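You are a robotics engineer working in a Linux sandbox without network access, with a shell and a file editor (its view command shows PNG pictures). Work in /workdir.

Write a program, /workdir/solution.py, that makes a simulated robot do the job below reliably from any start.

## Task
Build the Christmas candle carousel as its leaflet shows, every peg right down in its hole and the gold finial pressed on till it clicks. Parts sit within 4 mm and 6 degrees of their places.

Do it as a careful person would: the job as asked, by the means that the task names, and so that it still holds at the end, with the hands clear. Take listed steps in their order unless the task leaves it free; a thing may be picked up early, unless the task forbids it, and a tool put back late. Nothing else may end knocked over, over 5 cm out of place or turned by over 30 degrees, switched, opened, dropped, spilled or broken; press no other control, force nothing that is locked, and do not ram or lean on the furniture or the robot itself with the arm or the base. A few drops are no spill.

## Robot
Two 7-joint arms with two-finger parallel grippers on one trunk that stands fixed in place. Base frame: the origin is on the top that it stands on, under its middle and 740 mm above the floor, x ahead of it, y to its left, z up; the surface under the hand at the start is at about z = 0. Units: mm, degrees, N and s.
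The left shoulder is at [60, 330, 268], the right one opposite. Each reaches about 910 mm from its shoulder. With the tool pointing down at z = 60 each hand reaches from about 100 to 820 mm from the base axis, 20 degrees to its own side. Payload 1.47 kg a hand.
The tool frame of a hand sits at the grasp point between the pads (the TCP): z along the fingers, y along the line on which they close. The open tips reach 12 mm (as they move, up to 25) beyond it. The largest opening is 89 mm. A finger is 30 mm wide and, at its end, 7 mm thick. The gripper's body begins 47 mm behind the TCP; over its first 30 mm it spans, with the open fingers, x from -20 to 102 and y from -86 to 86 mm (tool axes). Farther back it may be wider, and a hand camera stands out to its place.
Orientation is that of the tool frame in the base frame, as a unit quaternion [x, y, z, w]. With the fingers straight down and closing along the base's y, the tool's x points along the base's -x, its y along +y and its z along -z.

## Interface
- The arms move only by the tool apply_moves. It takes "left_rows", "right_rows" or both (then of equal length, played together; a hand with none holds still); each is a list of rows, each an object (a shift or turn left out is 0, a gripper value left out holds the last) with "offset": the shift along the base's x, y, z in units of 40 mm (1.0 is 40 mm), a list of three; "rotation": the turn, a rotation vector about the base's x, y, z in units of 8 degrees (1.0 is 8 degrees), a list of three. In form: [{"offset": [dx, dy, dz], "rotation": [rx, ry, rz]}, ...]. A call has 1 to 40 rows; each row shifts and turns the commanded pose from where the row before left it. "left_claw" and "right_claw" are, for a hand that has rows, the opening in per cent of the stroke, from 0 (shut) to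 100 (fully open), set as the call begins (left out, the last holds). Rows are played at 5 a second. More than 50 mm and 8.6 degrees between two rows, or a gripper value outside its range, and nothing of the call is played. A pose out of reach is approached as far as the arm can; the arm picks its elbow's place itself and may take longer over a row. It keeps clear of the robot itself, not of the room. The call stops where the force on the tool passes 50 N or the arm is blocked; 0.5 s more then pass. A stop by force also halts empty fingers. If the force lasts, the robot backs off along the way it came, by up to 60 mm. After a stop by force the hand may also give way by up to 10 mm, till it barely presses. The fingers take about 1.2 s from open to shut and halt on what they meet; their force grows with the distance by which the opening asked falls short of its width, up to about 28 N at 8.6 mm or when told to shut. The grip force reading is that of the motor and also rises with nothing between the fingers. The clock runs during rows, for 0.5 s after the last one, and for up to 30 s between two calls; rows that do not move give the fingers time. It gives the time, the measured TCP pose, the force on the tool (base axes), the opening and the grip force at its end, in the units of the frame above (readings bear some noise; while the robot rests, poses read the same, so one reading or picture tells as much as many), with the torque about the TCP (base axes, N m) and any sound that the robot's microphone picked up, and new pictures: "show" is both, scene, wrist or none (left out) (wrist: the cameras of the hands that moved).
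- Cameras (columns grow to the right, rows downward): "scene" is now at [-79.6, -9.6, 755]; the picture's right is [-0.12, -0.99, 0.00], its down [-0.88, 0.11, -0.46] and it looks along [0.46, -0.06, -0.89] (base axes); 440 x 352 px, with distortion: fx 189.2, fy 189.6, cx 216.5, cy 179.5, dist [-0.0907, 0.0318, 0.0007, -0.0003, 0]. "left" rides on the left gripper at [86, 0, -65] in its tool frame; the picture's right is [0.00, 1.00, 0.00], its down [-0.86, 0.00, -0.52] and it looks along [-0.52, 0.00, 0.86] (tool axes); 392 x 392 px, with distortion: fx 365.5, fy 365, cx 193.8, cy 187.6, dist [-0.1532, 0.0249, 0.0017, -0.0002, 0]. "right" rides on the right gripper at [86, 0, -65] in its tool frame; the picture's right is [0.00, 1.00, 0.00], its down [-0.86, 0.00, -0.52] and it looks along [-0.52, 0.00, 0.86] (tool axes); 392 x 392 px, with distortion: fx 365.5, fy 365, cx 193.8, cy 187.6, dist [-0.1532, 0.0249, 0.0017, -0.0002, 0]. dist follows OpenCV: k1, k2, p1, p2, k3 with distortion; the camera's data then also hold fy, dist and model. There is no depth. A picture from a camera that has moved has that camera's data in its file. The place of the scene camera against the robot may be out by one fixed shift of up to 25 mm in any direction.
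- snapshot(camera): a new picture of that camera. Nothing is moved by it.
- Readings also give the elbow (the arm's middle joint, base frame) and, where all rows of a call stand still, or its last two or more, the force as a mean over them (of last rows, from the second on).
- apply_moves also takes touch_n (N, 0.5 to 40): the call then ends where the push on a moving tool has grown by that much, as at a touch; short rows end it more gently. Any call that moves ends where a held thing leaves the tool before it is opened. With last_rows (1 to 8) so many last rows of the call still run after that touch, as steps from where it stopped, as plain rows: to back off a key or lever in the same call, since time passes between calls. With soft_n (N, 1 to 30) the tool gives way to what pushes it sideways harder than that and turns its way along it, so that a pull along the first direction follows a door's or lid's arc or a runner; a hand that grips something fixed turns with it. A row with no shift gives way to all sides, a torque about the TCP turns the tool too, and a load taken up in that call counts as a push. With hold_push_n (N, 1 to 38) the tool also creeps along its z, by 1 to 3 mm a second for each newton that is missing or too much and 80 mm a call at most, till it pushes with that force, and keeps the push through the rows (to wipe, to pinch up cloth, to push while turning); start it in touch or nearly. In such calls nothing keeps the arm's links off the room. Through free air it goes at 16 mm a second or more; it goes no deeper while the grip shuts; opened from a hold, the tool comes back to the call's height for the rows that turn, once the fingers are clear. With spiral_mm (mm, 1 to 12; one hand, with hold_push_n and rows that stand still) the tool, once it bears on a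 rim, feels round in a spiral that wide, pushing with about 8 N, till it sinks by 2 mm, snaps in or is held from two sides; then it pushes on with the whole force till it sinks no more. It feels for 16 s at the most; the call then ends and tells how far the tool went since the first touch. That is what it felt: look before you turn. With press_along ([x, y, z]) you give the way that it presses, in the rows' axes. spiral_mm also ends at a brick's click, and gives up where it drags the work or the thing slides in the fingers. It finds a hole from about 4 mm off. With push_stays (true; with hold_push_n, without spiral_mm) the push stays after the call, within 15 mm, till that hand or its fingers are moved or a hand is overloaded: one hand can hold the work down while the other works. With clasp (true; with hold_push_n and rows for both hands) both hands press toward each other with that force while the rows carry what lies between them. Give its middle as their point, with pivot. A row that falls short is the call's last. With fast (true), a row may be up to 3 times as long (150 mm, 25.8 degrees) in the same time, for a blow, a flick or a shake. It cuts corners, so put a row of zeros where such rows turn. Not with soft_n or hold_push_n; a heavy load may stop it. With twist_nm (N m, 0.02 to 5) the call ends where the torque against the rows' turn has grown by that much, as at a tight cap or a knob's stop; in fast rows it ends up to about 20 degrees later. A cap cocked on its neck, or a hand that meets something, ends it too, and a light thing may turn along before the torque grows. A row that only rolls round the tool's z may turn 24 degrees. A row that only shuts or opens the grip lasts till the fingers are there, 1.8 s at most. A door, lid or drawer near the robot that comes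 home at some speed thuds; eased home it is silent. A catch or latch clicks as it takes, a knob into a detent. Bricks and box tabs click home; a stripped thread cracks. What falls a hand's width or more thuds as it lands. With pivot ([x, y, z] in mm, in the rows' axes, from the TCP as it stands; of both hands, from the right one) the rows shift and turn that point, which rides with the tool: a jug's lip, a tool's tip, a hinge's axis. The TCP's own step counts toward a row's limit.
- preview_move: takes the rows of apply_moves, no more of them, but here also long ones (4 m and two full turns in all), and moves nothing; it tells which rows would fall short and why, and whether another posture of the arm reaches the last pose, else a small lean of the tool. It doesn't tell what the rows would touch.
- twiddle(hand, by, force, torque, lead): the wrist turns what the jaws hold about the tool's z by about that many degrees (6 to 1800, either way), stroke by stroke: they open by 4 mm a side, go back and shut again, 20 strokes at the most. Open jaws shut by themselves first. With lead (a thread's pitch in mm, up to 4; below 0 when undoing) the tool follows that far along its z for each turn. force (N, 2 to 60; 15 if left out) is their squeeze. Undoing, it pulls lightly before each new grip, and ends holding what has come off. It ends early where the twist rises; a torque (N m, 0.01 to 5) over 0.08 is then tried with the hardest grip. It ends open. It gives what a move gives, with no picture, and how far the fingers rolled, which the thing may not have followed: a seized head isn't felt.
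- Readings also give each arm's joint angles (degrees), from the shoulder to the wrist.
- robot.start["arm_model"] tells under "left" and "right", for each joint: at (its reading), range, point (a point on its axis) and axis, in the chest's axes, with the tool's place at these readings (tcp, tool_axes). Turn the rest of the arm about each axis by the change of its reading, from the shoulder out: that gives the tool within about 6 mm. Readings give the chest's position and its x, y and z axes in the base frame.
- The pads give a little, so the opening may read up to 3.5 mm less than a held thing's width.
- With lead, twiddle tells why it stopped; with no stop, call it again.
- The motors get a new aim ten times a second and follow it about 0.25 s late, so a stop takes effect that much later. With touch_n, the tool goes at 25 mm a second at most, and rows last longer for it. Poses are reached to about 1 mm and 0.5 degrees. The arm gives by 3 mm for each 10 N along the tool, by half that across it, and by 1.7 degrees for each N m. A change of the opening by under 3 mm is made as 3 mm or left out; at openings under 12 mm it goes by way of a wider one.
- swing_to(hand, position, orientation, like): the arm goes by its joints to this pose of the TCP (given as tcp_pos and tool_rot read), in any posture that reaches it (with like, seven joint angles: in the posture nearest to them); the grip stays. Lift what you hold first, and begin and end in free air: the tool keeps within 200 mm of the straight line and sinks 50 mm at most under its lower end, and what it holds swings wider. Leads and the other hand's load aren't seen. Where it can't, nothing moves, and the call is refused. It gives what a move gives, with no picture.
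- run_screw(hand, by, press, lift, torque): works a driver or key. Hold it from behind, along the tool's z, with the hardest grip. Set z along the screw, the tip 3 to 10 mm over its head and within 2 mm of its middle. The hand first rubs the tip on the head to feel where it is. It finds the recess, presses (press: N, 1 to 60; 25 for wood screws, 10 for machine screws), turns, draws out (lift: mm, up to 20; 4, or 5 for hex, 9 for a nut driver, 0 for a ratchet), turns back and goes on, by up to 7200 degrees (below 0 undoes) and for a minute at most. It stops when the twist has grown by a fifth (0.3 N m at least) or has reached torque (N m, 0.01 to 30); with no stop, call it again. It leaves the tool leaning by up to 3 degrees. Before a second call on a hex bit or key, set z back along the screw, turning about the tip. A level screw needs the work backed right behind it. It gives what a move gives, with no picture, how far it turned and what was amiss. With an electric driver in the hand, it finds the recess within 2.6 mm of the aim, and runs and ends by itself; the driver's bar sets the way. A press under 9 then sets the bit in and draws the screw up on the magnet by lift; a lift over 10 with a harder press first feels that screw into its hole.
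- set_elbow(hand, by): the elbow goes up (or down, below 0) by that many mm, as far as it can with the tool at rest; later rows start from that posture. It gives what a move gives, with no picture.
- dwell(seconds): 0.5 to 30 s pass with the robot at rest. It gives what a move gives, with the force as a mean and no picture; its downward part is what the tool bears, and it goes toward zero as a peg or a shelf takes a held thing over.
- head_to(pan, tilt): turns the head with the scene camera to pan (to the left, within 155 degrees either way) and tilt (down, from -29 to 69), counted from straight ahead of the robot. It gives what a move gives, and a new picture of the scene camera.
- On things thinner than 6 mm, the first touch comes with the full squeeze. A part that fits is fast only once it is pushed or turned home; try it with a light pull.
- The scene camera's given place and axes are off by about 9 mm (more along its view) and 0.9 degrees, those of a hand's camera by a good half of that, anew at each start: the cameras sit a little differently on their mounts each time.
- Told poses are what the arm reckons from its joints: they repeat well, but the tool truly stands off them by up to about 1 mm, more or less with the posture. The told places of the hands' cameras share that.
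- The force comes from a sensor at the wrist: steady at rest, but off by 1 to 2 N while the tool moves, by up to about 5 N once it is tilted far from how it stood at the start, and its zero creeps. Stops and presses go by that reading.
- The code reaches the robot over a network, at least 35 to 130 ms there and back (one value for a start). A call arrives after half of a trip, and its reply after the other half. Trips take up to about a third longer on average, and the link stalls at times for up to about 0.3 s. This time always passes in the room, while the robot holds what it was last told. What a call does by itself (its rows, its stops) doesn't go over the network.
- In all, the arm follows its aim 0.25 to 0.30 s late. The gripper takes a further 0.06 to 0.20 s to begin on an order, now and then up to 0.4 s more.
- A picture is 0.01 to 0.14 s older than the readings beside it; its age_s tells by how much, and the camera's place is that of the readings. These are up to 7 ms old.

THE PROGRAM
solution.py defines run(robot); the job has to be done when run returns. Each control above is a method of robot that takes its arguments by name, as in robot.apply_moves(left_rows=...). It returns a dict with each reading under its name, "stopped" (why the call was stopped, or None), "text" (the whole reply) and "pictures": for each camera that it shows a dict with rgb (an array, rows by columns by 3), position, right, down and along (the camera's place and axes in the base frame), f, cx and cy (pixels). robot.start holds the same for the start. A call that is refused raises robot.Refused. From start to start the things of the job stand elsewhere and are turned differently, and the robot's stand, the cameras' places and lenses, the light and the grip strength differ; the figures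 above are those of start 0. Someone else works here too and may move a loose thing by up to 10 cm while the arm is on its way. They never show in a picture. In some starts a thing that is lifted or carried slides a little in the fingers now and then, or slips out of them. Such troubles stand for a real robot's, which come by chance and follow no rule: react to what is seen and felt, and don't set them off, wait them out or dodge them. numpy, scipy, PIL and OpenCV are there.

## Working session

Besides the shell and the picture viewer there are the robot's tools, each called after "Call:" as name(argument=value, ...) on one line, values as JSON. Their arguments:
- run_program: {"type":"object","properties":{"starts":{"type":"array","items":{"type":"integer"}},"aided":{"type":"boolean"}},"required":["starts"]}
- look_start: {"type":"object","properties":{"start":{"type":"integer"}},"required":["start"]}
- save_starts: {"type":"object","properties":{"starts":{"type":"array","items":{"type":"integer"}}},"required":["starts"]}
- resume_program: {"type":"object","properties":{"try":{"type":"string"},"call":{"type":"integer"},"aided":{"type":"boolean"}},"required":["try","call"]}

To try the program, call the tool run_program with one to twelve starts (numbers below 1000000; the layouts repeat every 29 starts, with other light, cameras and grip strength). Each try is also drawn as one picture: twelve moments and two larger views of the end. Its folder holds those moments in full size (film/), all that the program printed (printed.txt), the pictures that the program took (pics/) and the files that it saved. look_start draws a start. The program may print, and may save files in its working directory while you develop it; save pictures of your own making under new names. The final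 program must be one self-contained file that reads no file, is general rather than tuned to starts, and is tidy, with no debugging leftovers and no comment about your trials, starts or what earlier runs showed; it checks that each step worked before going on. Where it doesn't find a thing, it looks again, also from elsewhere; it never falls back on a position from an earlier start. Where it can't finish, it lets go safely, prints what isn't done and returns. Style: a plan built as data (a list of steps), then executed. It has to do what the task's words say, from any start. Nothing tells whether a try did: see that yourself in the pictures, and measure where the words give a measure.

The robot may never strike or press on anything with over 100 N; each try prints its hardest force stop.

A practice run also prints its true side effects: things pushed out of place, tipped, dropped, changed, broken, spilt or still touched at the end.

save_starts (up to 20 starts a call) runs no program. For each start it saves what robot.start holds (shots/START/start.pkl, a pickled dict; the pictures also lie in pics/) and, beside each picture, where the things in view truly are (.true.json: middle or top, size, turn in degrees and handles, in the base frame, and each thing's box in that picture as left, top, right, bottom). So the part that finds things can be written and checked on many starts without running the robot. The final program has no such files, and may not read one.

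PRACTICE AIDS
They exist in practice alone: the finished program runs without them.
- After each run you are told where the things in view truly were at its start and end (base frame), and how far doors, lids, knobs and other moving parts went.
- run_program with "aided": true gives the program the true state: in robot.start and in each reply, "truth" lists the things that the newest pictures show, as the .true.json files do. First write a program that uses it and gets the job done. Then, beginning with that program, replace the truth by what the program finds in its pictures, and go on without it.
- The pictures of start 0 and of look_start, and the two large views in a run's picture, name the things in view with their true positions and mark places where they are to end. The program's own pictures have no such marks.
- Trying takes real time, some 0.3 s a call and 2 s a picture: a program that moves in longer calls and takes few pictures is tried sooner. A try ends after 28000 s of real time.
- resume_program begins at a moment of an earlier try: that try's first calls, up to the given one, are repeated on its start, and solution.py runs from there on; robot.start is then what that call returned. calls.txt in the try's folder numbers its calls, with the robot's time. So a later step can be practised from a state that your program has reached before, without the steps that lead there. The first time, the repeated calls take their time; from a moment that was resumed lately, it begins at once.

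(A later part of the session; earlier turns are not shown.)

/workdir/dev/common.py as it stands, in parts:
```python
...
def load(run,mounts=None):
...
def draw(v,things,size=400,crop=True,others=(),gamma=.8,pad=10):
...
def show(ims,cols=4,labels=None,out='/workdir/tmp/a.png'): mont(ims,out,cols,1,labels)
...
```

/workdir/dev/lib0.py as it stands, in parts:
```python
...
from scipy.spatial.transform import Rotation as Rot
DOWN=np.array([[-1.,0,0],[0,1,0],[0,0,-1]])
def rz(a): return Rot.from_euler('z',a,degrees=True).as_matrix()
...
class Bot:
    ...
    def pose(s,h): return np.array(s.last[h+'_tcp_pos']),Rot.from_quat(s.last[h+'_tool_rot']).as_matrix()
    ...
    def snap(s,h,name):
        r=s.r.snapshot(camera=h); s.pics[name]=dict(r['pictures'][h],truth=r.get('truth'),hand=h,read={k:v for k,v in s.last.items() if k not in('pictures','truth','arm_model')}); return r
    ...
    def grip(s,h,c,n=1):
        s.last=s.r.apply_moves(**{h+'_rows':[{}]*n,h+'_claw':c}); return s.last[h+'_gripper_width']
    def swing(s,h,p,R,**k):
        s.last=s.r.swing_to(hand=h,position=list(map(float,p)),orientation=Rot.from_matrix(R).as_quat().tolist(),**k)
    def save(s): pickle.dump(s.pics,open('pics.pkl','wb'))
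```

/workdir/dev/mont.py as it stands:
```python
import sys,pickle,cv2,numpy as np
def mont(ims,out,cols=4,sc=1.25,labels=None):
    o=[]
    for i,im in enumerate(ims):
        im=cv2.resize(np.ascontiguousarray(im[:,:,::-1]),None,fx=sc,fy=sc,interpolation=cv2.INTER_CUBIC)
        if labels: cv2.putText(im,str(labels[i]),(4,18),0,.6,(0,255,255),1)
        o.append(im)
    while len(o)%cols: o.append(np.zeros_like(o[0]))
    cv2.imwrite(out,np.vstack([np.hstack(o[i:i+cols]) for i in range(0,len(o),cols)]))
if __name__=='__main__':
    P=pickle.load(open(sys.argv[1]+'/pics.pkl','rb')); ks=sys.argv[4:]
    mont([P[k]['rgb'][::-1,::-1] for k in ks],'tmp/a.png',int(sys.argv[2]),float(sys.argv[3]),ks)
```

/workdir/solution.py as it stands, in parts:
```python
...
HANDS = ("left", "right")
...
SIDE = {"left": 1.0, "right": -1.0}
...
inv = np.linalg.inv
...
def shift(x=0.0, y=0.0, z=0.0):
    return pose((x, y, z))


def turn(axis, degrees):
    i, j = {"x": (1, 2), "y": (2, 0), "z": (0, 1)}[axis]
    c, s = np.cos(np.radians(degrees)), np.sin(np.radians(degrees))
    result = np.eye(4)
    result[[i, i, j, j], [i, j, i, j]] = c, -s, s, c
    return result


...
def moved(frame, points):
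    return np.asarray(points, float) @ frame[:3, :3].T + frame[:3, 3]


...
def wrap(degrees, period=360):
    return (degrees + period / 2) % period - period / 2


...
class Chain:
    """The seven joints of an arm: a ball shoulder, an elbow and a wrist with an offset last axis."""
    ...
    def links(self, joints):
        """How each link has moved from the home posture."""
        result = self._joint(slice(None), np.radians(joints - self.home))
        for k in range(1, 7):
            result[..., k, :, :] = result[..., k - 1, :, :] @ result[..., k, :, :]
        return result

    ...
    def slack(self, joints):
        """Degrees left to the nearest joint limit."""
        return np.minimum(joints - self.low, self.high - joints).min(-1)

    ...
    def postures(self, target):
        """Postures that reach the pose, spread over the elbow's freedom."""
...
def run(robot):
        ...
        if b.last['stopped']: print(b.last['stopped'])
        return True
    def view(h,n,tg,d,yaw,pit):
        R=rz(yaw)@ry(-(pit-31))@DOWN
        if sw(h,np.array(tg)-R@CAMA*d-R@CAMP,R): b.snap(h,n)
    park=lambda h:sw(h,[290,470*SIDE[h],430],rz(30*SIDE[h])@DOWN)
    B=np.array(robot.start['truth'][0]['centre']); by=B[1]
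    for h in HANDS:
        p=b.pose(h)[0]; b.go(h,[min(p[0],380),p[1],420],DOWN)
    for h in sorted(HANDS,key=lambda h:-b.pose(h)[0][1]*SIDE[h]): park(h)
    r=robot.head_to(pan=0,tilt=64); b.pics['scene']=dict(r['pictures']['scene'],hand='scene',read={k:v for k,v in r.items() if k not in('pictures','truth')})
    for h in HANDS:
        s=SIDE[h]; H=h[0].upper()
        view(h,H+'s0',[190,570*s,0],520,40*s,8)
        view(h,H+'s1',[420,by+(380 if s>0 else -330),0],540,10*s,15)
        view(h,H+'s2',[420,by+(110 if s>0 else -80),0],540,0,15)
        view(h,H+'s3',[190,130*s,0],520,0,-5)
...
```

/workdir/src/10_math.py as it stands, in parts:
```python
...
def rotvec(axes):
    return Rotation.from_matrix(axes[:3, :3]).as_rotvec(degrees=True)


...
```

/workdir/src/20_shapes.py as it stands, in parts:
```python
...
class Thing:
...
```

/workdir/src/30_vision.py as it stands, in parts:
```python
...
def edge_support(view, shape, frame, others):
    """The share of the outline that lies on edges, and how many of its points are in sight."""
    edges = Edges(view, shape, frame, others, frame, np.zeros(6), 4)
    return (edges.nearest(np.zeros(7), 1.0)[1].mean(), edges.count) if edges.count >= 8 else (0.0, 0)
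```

View /workdir/tmp/a.png

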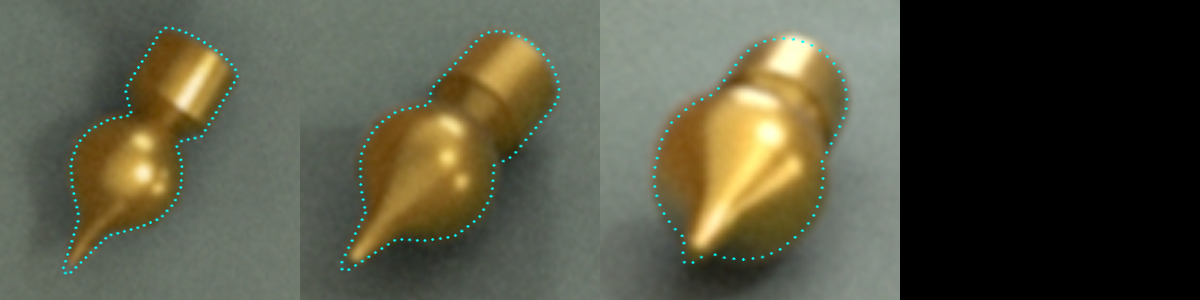

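```bash
cd /workdir && cat > dev/e6.py <<'EOF'
def best(c,T,q0):
    Q=c.postures(T); Q=Q[(c.slack(Q)>8)&(Q[:,5]>0)&(np.abs(Q[:,2])<100)]
    if not len(Q): return None
    L=c.links(Q); e=L[:,3,:3,:3]@c.points[3]+L[:,3,:3,3]
    return Q[np.argmin(-e[:,2]/100+((Q[:,[0,2,4,6]]/175)**4).sum(1)+np.abs(Q-q0).max(1)/200)]
def run(robot):
    b=Bot(robot); np.set_printoptions(precision=1,suppress=True,linewidth=160)
    C={h:Chain(robot.start['arm_model'][h],np.array(robot.start['chest position'])) for h in HANDS}
    def J(h): return np.array(b.last[h+'_joint angles'])
    def sw(h,T):
        q=best(C[h],T,J(h))
        b.swing(h,T[:3,3],T[:3,:3],**({} if q is None else dict(like=list(map(float,q)))))
    def go(h,T,**k): return b.go(h,T[:3,3],T[:3,:3],**k)
    def cur(h): return pose(*b.pose(h))
    def hi(T,z=380): T=T.copy(); T[2,3]=z; return T
    def park(h): sw(h,shift(290,470*SIDE[h],430)@turn('z',30*SIDE[h])@DOWN)
    def rep(h,n,G,goal):
        r=b.last; print('  ',n,(cur(h)@inv(G))[:3,3]-goal[:3,3],'F',r[h+'_force'],r['stopped'],{k:r[k] for k in r if 'sound' in k})
    def do(h,n,P,G,goal,w,depth=14,off=(0,0),high=380,press=20):
        print(n,off); T=P@G; claw=min(100,(w+16)/.89)
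        sw(h,hi(T@shift(z=-70),high)); go(h,T@shift(z=-70),claw=claw); b.snap(h,n+'_pre'); go(h,T,step=15)
        print('   w',b.grip(h,0)); b.snap(h,n+'_grip')
        go(h,shift(z=25)@T,step=8); go(h,hi(T,high))
        D=shift(*off)@goal@G
        sw(h,hi(D,max(high,D[2,3]+60))); go(h,shift(z=depth+8)@D); go(h,shift(z=depth+4)@D); b.snap(h,n+'_hover'); rep(h,'hover',G,goal)
        b.last=robot.apply_moves(**{h+'_rows':[dict(offset=[0,0,-.05])]*min(40,(depth+14)//2)},touch_n=5); rep(h,'touch',G,goal)
        b.last=robot.apply_moves(**{h+'_rows':[{}]*10},hold_push_n=press,press_along=[0,0,-1]); rep(h,'press',G,goal)
        if n in('fin','tt'): print(b.last['text'])
        if (cur(h)@inv(G))[2,3]-goal[2,3]>4:
            b.last=robot.apply_moves(**{h+'_rows':[{}]*10},hold_push_n=press,spiral_mm=5,press_along=[0,0,-1]); rep(h,'spiral',G,goal); print(b.last['text'][:300], b.last['text'][-300:])
        b.snap(h,n+'_in'); b.grip(h,(w+7)/.89); go(h,cur(h)@shift(z=-70)); b.snap(h,n+'_post'); go(h,hi(cur(h),max(high,cur(h)[2,3])))
    for h in HANDS:
        p=b.pose(h)[0]; b.go(h,[min(p[0],380),p[1],420],DOWN)
    park('right')
    B=shift(309.8,-122.2,0)@turn('z',-90.4); Z=lambda a:turn('z',a)
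    at=lambda xy,z:shift(*moved(B,(*xy,z)))
    try:
        do('left','tt',shift(182.3,81.7)@Z(-71.6),shift(z=42)@Z(71.6)@DOWN,B@shift(z=30),26,high=300)
        park('left')
        do('right','tree0',shift(575.3,-217.7),shift(z=40)@DOWN,at(FIGURE_HOLES[1],32),28,high=300)
        do('right','tree1',shift(177,-277.6)@Z(90),shift(z=40)@DOWN,at(FIGURE_HOLES[0],32)@Z(120),28,off=(1.5,0),high=300)
        do('right','toad',shift(146.3,-92.5),shift(z=52)@DOWN,at(FIGURE_HOLES[2],32),30,off=(0,2.5),high=300)
        for i,(xy,k,off) in enumerate((((251.3,-269.7),1,(0,0)),((321,-267.4),0,(2,0)),((390.9,-265.7),2,(0,3.5)))):
            do('right',f'pil{i}',shift(*xy,7.5),shift(z=128)@DOWN,at(PILLAR_HOLES[k],14),17,off=off)
        for i,(xy,k,off) in enumerate((((382.9,-318.6),1,(0,0)),((432.8,-317.2),2,(2,0)),((482.5,-316),0,(0,3.5)))):
            do('right',f'can{i}',shift(*xy,6)@Z(90),shift(z=78)@DOWN,at(CANDLE_CUPS[k],12)@Z(wrap(30+120*k-90.4+180)),14,off=off)
        do('right','crown',shift(527.4,-454.8)@Z(149.9+120),shift(z=37)@Z(90)@DOWN,B@shift(z=143),28)
        do('right','spin',shift(460.9,-264.1,6),shift(z=157)@DOWN,at((0,0),45),12,depth=24,high=400)
        park('right')
        do('left','hub',shift(254.2,213.5)@Z(168.5+120),shift(z=24)@Z(90)@DOWN,B@shift(z=190),58,depth=36)
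        F=pose((527.68,389.61,7.7))@Z(179.2)@turn('y',85)
        G=shift(z=25.5)@turn('y',-42)@DOWN@shift(10,0,-19)
        print((F@G))
        do('left','fin',F,G,at((0,0),214)@Z(-60),20,depth=14,press=35)
        for i,(x,y) in enumerate(((370.6,239.8),(371.3,185.9),(372.2,78.1),(372.7,24.3))):
            do('left',f'vane{i}',shift(x,y,26),shift(15,0,26.5)@DOWN,B@shift(z=190)@VANE_HOLES[i],12,depth=17,off=((0,0),(1.5,0),(0,2.5),(0,0))[i])
    finally: b.save()
EOF
cat src/*.py dev/lib0.py dev/e6.py | sed 's/^DOWN=np.array(\[\[-1.,0,0\],\[0,1,0\],\[0,0,-1\]\])//; s/,420\],DOWN)/,420],DOWN[:3,:3])/' > solution.py
```

```text
(no output)
```

Call:
run_program(starts=[0], aided=true)

```text
start 0: the program ran to its end; ended at 625 s after 353 calls; force stops 0; side effects: none; picture: runs/009_start0/film.png
truly, at the start (base frame, mm): carousel base middle [311.0, -123.0, 21.0], turned -91.0 degrees; round turntable middle [184.0, 81.0, 17.0], turned -72.0 degrees; toadstool middle [146.0, -92.0, 25.0], turned -112.0 degrees; fir tree middle [177.0, -278.0, 32.0], turned -31.0 degrees; fir tree middle [577.0, -220.0, 32.0], turned 21.0 degrees; turned pillar middle [252.0, -271.0, 79.0], turned -89.0 degrees; turned pillar middle [322.0, -269.0, 79.0], turned -89.0 degrees; turned pillar middle [392.0, -267.0, 79.0], turned -89.0 degrees; candle middle [383.0, -320.0, 46.0], turned -89.0 degrees; candle middle [433.0, -319.0, 46.0], turned -89.0 degrees; candle middle [483.0, -317.0, 46.0], turned -89.0 degrees; three-cornered crown middle [519.0, -474.0, 13.0], turned 149.0 degrees; long spindle middle [462.0, -266.0, 95.0], turned -89.0 degrees; fan hub middle [255.0, 213.0, 12.0], turned 169.0 degrees; fan vane middle [314.0, 371.0, 8.0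], turned -107.0 degrees; fan vane middle [419.0, 239.0, 28.0], turned 0.0 degrees
truly, at the end (base frame, mm): carousel base middle [309.0, -124.0, 21.0], turned -91.0 degrees; round turntable middle [309.0, -124.0, 47.0], turned -73.0 degrees; toadstool middle [228.0, -116.0, 37.0], turned -22.0 degrees; fir tree middle [177.0, -278.0, 32.0], turned -31.0 degrees; fir tree middle [403.0, -16.0, 12.0], turned 64.0 degrees; turned pillar middle [182.0, -2.0, 8.0], turned 36.0 degrees; turned pillar middle [332.0, -203.0, 34.0], turned 80.0 degrees; turned pillar middle [194.0, -235.0, 9.0], turned 96.0 degrees; candle middle [352.0, -50.0, 51.0], turned 62.0 degrees; candle middle [112.0, 12.0, 7.0], turned -59.0 degrees; candle middle [344.0, -256.0, 30.0], turned -14.0 degrees; three-cornered crown middle [216.0, 131.0, 13.0], turned -130.0 degrees; long spindle middle [241.0, 72.0, 6.0], turned 91.0 degrees; fan hub middle [256.0, 236.0, 12.0], turned 143.0 degrees; fan vane middle [314.0, 371.0, 8.0], turned -107.0 degrees; fan vane middle [309.0, -204.0, 44.0], turned -93.0 degrees
None {}
   touch [ 0.9 -0.  -5.3] F [-0.5, 0.0, 1.5] stopped in row 19 (right hand): the force on the tool changed by as much as was asked; the commanded pose now lies on the row's line, as far along as the tool got {}
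   press [ 4.9  2.9 -7.6] F [-2.4, -0.7, 19.1] None {}
go right [ 313. -119.  264.] err 11.9 0.8 None
hub (0, 0)
   w 30.4
go left [254. 214.  49.] err 2.1 0.4 None
   hover [ 0.   0.3 39.7] F [-0.3, -0.1, 0.1] None {}
   touch [  0.1  -0.1 -10.3] F [0.0, 0.0, -0.3] None {}
   press [ -0.1  -0.2 -70.9] F [-0.1, -0.1, -0.2] None {}
[[  0.7  -0.    0.7 496.6]
 [ -0.   -1.   -0.  390. ]
 [  0.7   0.   -0.7  30.6]
 [  0.    0.    0.    1. ]]
fin (0, 0)
   w 22.0
   hover [ 0.5  0.2 18.3] F [-0.4, 0.8, -0.8] None {}
   touch [ 0.2  0.  -9.3] F [0.0, 0.2, -0.9] None {}
   press [  0.    0.7 -68.8] F [-0.1, -0.1, -0.7] None {}
time: 501.6
left_tcp_pos: [299.8, -104.2, 178.2]
left_tool_rot: [0.467, 0.809, -0.178, 0.309]
left_force: [-0.1, -0.1, -0.7]
left_mean force: [-0.36, 0.46, -0.99]
left_torque: [0.04, -0.04, -0.03]
left_gripper_width: 22.0
left_finger_force: 28.0
left_joint angles: [70.6, -1.2, -21.9, 139.7, -92.0, -7.1, -96.8]
left_elbow: [92.8, 296.8, 562.1]
right_tcp_pos: [291.3, -468.7, 430.2]
right_tool_rot: [0.259, 0.966, -0.001, 0.001]
right_force: [-0.2, -0.1, 0.4]
right_mean force: [-0.14, -0.11, 0.32]
right_torque: [0.03, -0.02, -0.01]
right_gripper_width: 18.4
right_finger_force: 0.0
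right_joint angles: [30.5, -47.7, -30.0, 113.3, -23.2, 108.7, -148.7]
right_elbow: [-86.7, -447.1, 499.1]
left joints allow a turn about the tool's z of: [90.0, -270.0]
chest position: [0.0, 0.0, 267.9]
chest axes: [[1.0, 0.0, 0.0], [0.0, 1.0, 0.0], [0.0, 0.0, 1.0]]
head pan, tilt: [-6.9, 62.7]
stops so far: 1
vane0 (0, 0)
   w 12.0
   hover [ 0.  -0.5 20. ] F [-0.1, 0.0, -0.2] None {}
   touch [ -0.1  -0.6 -10.1] F [-0.1, 0.4, -0.5] None {}
   press [  0.1  -0.1 -69.5] F [-0.3, 0.2, 0.0] None {}
vane1 (1.5, 0)
   w 12.0
   hover [ 1.6 -0.5 21.7] F [-0.3, 0.0, -0.2] None {}
   touch [ 1.5  0.1 -9. ] F [-0.3, -0.4, -0.3] None {}
   press [  1.8   0.  -69. ] F [-0.2, 0.1, -0.1] None {}
vane2 (0, 2.5)
   w 12.0
   hover [ 0.3  3.  20.3] F [0.1, 0.0, -0.7] None {}
   touch [ 0.8  2.7 -8.9] F [-0.6, -0.5, 0.2] None {}
   press [  0.4   2.5 -68.7] F [-0.5, 0.0, 0.0] None {}
vane3 (0, 0)
   w 12.0
   hover [-0.3  0.1 20.6] F [-0.7, 0.6, -1.0] None {}
   touch [-0.1 -0.1 -9. ] F [-0.1, -0.1, 0.2] None {}
   press [  0.1  -0.3 -69.7] F [-0.3, 0.5, -0.5] None {}
```

```bash
cd /workdir && grep -v -E '^(left|right|chest|head|time|stops)' runs/009_start0/printed.txt | cut -c1-150 | head -90; python3 dev/mont.py runs/009_start0 5 0.8 tt_pre tt_grip tt_hover tt_in tt_post tree0_pre tree0_grip tree0_hover tree0_in tree0_post tree1_pre tree1_grip toad_grip pil0_hover pil0_in
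```

```text
tt (0, 0)
   w 26.0
   hover [-0.6  0.1 17.8] F [-0.1, 0.2, -0.6] None {}
   touch [-0.3 -0.3  0.1] F [-0.1, 0.1, 0.4] stopped in row 12 (left hand): the force on the tool changed by as much as was asked; the commanded pose 
   press [ 1.5 -1.1 -4.6] F [-2.4, 6.8, 17.5] None {}
go left [ 311. -123.  137.] err 9.7 0.3 None
tree0 (0, 0)
   w 27.6
   hover [ 0.2 -0.3 17.4] F [-0.3, 0.0, 0.0] None {}
   touch [ 0.5 -0.  16.5] F [0.1, -0.3, 0.3] stopped in row 4 (right hand): the force on the tool changed by as much as was asked; the commanded pose 
   press [ 2.8  2.2 15.6] F [-3.3, -0.3, 20.8] None {}
   spiral [3.9 7.7 9.9] F [-1.1, -4.2, 9.3] None {}
the right tool went since the first touch: [-3.9, 2.2, -6.0]
go right [319. -91. 151.] err 2.9 0.4 None
tree1 (1.5, 0)
go right [ 177. -278.  110.] err 146.6 0.3 stopped in row 3 (right hand): the arm was blocked (arm near the robot's body); the commanded pose is now t
go right [ 177. -278.   40.] err 123.1 0.4 None
   w 0.0
go right [ 177. -278.   65.] err 46.6 0.3 None
go right [ 177. -278.  300.] err 129.4 0.3 None
   hover [ 1.6 -1.1 17.4] F [-0.3, -0.1, 0.0] None {}
   touch [ 2.8 -0.5 -5.7] F [-0.4, -0.1, 0.4] stopped in row 14 (right hand): the force on the tool changed by as much as was asked; the commanded pos
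   press [ 3.3 -0.7 -6.7] F [-3.5, -7.7, 20.0] None {}
go right [ 332. -155.  136.] err 9.1 0.2 None
toad (0, 2.5)
   w 29.6
   hover [-0.2  3.2 17.8] F [-0.1, 0.2, 0.0] None {}
   touch [0.3 3.1 8.3] F [-0.3, 0.0, 0.5] stopped in row 7 (right hand): the force on the tool changed by as much as was asked; the commanded pose now
   press [5.2 5.  6.3] F [1.2, -3.4, 19.5] None {}
   spiral [-0.6  5.8 -2.5] F [0.8, -4.0, 9.3] None {}
the right tool went since the first touch: [-5.0, 1.0, -8.6]
go right [ 272. -116.  151.] err 3.1 0.2 None
pil0 (0, 0)
   w 17.2
   hover [-0.2 -0.1 18. ] F [-0.3, 0.1, -0.4] None {}
   touch [-0.3 -1.  -1.8] F [-0.4, -0.4, 0.7] stopped in row 12 (right hand): the force on the tool changed by as much as was asked; the commanded pos
   press [ 2.8  1.3 -1.9] F [-1.6, -4.5, 19.8] None {}
go right [273. -53. 210.] err 10.4 0.7 None
pil1 (2, 0)
   w 17.2
   hover [ 1.2  1.3 18.4] F [-0.6, -0.1, -0.1] None {}
   touch [ 1.3  1.5 12.2] F [-0.2, -0.3, 0.3] stopped in row 5 (right hand): the force on the tool changed by as much as was asked; the commanded pose
   press [ 7.6  3.4 11.2] F [-0.1, -3.1, 20.7] None {}
   spiral [5.4 0.7 9.6] F [1.6, 2.2, 7.9] None {}
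the right tool went since the first touch: [-2.7, -4.8, -1.7]
go right [ 391. -125.  221.] err 7.8 1.0 None
pil2 (0, 3.5)
   w 17.2
   hover [ 0.7  3.2 18.4] F [-0.2, -0.3, -0.4] None {}
   touch [ 0.3  2.7 12.8] F [-0.4, -0.2, 0.6] stopped in row 5 (right hand): the force on the tool changed by as much as was asked; the commanded pose
   press [ 6.1  4.8 12.3] F [-0.3, -2.7, 19.8] None {}
   spiral [ 3.9  2.3 11. ] F [1.5, 2.4, 8.7] None {}
the right tool went since the first touch: [-3.2, -4.8, -1.4]
go right [ 271. -189.  223.] err 7.7 1.2 None
can0 (0, 0)
   w 14.0
   hover [-0.5  0.4 17.5] F [-0.2, 0.3, 0.3] None {}
   touch [-0.5  0.2 14.3] F [-0.5, 0.0, 0.3] stopped in row 4 (right hand): the force on the tool changed by as much as was asked; the commanded pose 
   press [ 1.4  1.8 -0.2] F [-4.8, -5.8, 19.6] None {}
go right [355. -47. 160.] err 8.6 0.7 None
can1 (2, 0)
   w 14.0
   hover [ 2.5 -0.4 17.7] F [-0.4, -0.1, 0.2] None {}
   touch [ 2.6 -0.3 13.8] F [-0.3, -0.1, 0.8] stopped in row 4 (right hand): the force on the tool changed by as much as was asked; the commanded pose
   press [ 4.6  1.9 13.8] F [-1.9, -4.4, 20.6] None {}
   spiral [ 7.5 -1.7 12.5] F [2.1, 1.7, 6.5] None {}
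the right tool went since the first touch: [2.5, -4.9, -1.0]
go right [ 230. -125.  172.] err 5.4 0.9 None
can2 (0, 3.5)
   w 14.0
   hover [-0.1  2.5 17.6] F [-0.3, 0.1, 0.2] None {}
   touch [ 0.8  3.1 13.9] F [-0.2, -0.1, 0.4] stopped in row 4 (right hand): the force on the tool changed by as much as was asked; the commanded pose
   press [ 2.9  3.5 14.1] F [-5.3, -2.1, 20.8] None {}
   spiral [ 7.5  8.4 12.9] F [-5.6, 0.1, 9.9] None {}
the right tool went since the first touch: [5.2, 4.3, -1.2]
go right [ 361. -189.  173.] err 2.8 0.7 None
crown (0, 0)
   w 30.0
   hover [-0.6  0.5 18. ] F [-0.3, -0.2, -0.4] None {}
   touch [ 0.4  1.5 -7.5] F [0.0, -0.5, 3.3] None {}
   press [  4.    4.6 -14.1] F [1.6, -3.6, 18.5] None {}
go right [ 314. -122.  236.] err 13.0 2.6 None
spin (0, 0)
   w 12.0
   hover [ 0.6 -1.5 28. ] F [-0.2, 0.1, 0.0] None {}
   touch [ 0.9 -0.  -5.3] F [-0.5, 0.0, 1.5] stopped in row 19 (right hand): the force on the tool changed by as much as was asked; the commanded pose
   press [ 4.9  2.9 -7.6] F [-2.4, -0.7, 19.1] None {}
go right [ 313. -119.  264.] err 11.9 0.8 None
hub (0, 0)
   w 30.4
```

View /workdir/tmp/a.png

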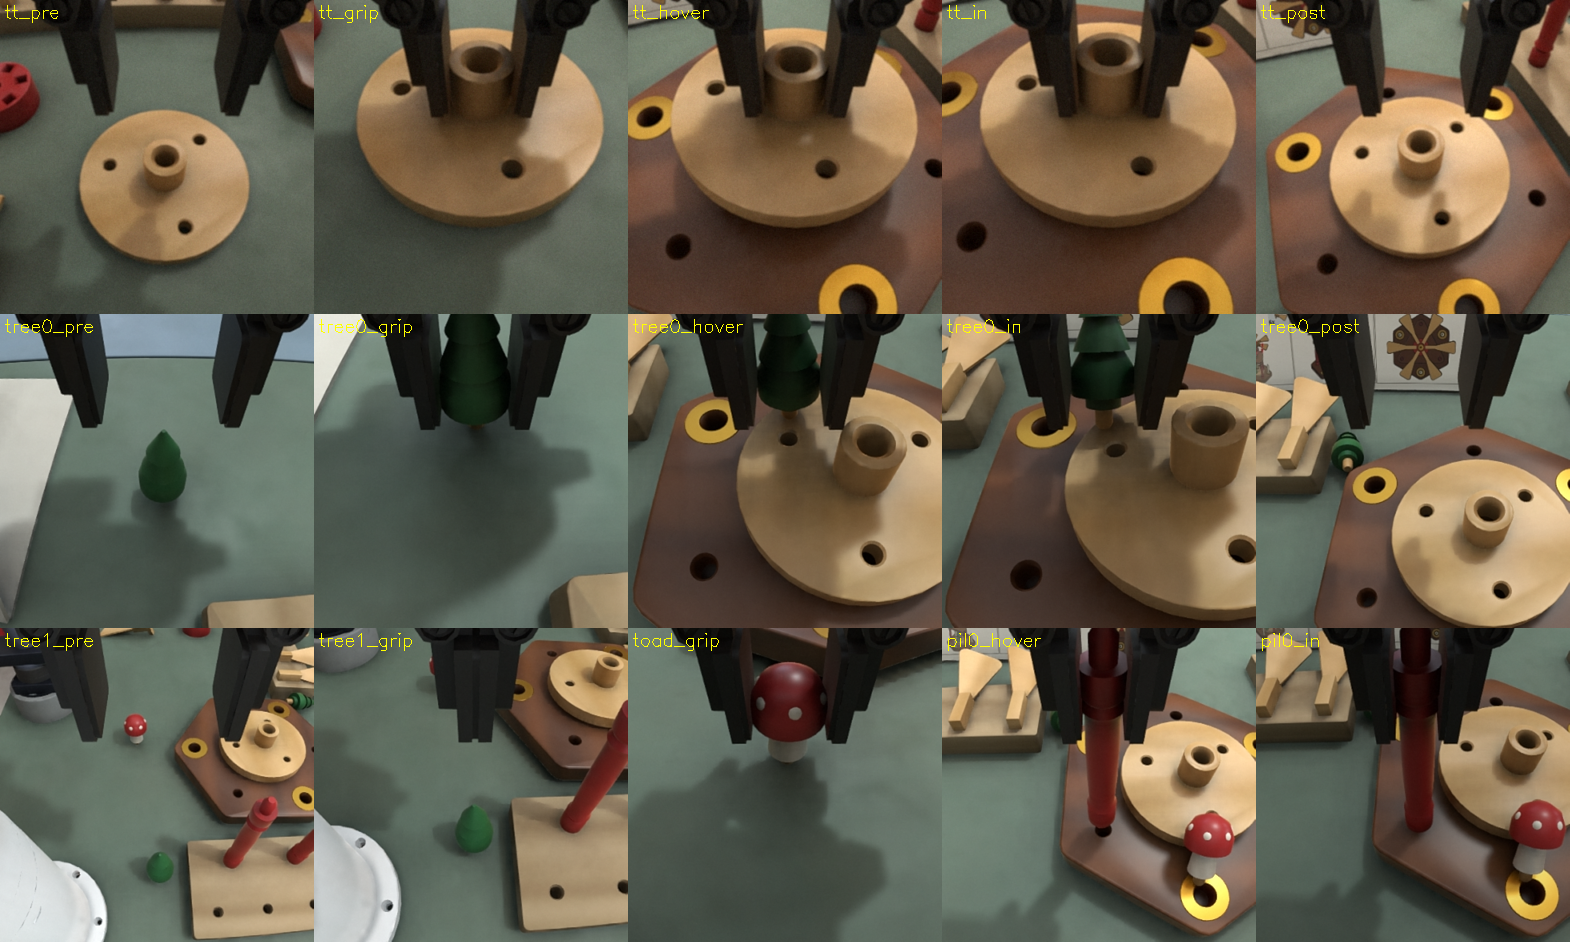

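```bash
cd /workdir && python3 dev/mont.py runs/009_start0 6 0.68 toad_pre toad_hover toad_in pil1_hover can0_grip can0_hover can0_post crown_grip crown_hover spin_hover spin_in hub_pre hub_grip fin_pre fin_grip fin_hover vane0_grip vane0_hover
```

```text
(no output)
```

View /workdir/tmp/a.png

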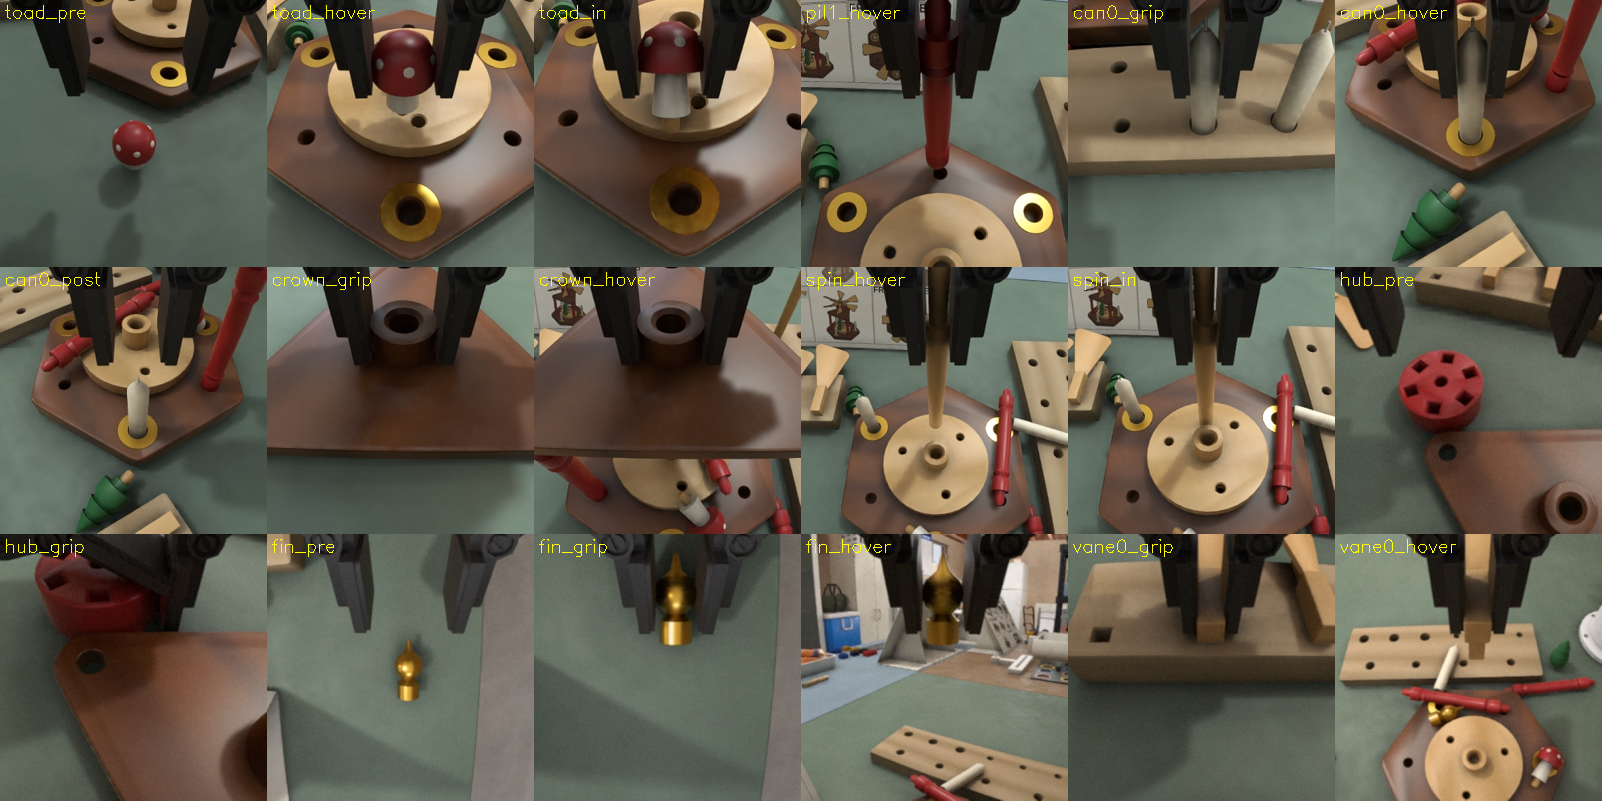

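```bash
cd /workdir/dev && cat > v3.py <<'EOF'
from common import *
V,M=load('009_start0'); Z=lambda a:turn('z',a)
ims=[]
for n,S,G in (('tt',TURNTABLE,shift(z=42)@Z(71.6)@DOWN),('tree0',TREE,shift(z=40)@DOWN),('toad',TOADSTOOL,shift(z=52)@DOWN),('pil0',PILLAR,shift(z=128)@DOWN),('pil1',PILLAR,shift(z=128)@DOWN),('pil2',PILLAR,shift(z=128)@DOWN),
   ('can0',CANDLE,shift(z=78)@DOWN),('can1',CANDLE,shift(z=78)@DOWN),('crown',CROWN,shift(z=37)@Z(90)@DOWN),('spin',SPINDLE,shift(z=157)@DOWN),('fin',FINIAL,shift(z=25.5)@turn('y',-42)@DOWN@shift(10,0,-19)),('vane0',VANE,shift(15,0,26.5)@DOWN),('vane1',VANE,shift(15,0,26.5)@DOWN)):
    for k in('grip','hover'):
        v=V[n+'_'+k]; P=v.tool@inv(G); H=v.tool@shift(z=15)
        F=fit(S,P,[v],(2,1,2,.5,4,1),hinge=H); D=inv(H)@F@inv(P)@H
        print(n,k,D[:3,3],rotvec(D),'foot',(inv(v.tool)@F)[:3,3]-inv(G)[:3,3],np.array(edge_support(v,S,F,[])))
        if n in('tree0','toad','pil0','spin','fin','vane0'): ims.append(draw(v,[Thing(S,F)],260,gamma=.6))
show(ims,6)
EOF
python3 v3.py
```

```text
tt grip [-1.68 -0.1   2.26] [-0.37  0.37  0.16] foot [-1.51  0.07  2.26] [  0.75 321.  ]
tt hover [-1.52 -0.41  1.89] [-0.3   0.32  0.14] foot [-1.37 -0.27  1.89] [  0.8 321. ]
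tree0 grip [ 0.65  0.72 -2.25] [ 0.45 -3.99  0.18] foot [-1.09  0.52 -2.31] [  0.65 145.  ]
tree0 hover [ 1.38  0.58 -0.41] [ 0.06 -0.13  0.03] foot [ 1.32  0.56 -0.41] [  0.37 142.  ]
toad grip [ 2.96  0.53 -0.48] [-0.08  0.41  0.08] foot [ 3.23  0.58 -0.48] [  0.68 175.  ]
toad hover [ 1.82 -0.    0.5 ] [-0.01  0.24  0.17] foot [1.98 0.   0.5 ] [  0.7 178. ]
pil0 grip [1.29 0.47 0.46] [ 0.21  1.03 -0.04] foot [3.32 0.05 0.44] [  0.67 211.  ]
pil0 hover [0.32 0.48 1.1 ] [ 0.3  -0.62 -0.06] foot [-0.91 -0.11  1.09] [  0.71 206.  ]
pil1 grip [1.45 0.16 0.45] [ 0.68 -1.36  0.  ] foot [-1.23 -1.17  0.41] [  0.71 213.  ]
pil1 hover [1.   0.25 0.75] [ 0.61 -1.26 -0.02] foot [-1.49 -0.95  0.72] [  0.7 207. ]
pil2 grip [0.93 0.49 0.86] [ 0.61 -1.23  0.  ] foot [-1.49 -0.71  0.82] [  0.73 204.  ]
pil2 hover [0.31 0.27 1.14] [ 0.47 -0.68 -0.02] foot [-1.04 -0.66  1.13] [  0.68 208.  ]
can0 grip [0.47 0.49 1.8 ] [ 0.13 -2.18  0.  ] foot [-1.93  0.35  1.75] [  0.63 137.  ]
can0 hover [ 0.21 -0.06  2.17] [ 0.24  1.08 -0.04] foot [ 1.4  -0.33  2.16] [  0.81 160.  ]
can1 grip [0.21 0.41 1.51] [-0.14  1.15 -0.01] foot [1.47 0.57 1.5 ] [  0.61 143.  ]
can1 hover [0.19 0.2  2.02] [ 0.22  0.59 -0.02] foot [ 0.84 -0.04  2.01] [  0.77 160.  ]
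crown grip [-2.35  0.24  3.55] [-0.02  0.49  0.52] foot [-2.16  0.25  3.55] [  0.76 181.  ]
crown hover [-2.33 -0.07  3.43] [0.04 0.5  0.52] foot [-2.14 -0.08  3.43] [  0.78 181.  ]
spin grip [ 1.24 -0.22  0.85] [ 0.07 -2.07 -0.01] foot [-3.89 -0.39  0.76] [  0.83 211.  ]
spin hover [-1.87  0.25 -0.63] [-0.27 -8.15 -0.16] foot [-21.99   0.95  -2.07] [  0.82 195.  ]
fin grip [ 1.53 -0.31  0.11] [ 0.06  4.84 -0.13] foot [ 3.44 -0.35 -0.57] [  0.61 148.  ]
fin hover [ 1.95 -0.45 -0.11] [ 0.09  7.26 -0.39] foot [ 4.79 -0.55 -1.19] [  0.75 146.  ]
vane0 grip [-1.94 -0.85 -0.85] [-0.05 -4.97  0.47] foot [-2.99 -0.72  0.41] [ 0.62 92.  ]
vane0 hover [-2.19 -0.42 -0.12] [ 0.14 -0.41 -0.11] foot [-2.27 -0.48 -0.01] [ 0.73 92.  ]
vane1 grip [ 0.33 -0.19  1.56] [-0.05 -0.95  0.16] foot [ 0.14 -0.14  1.81] [  0.51 115.  ]
vane1 hover [-1.11 -0.5   1.04] [-0.18 -1.66  0.28] foot [-1.45 -0.39  1.47] [ 0.84 91.  ]
```

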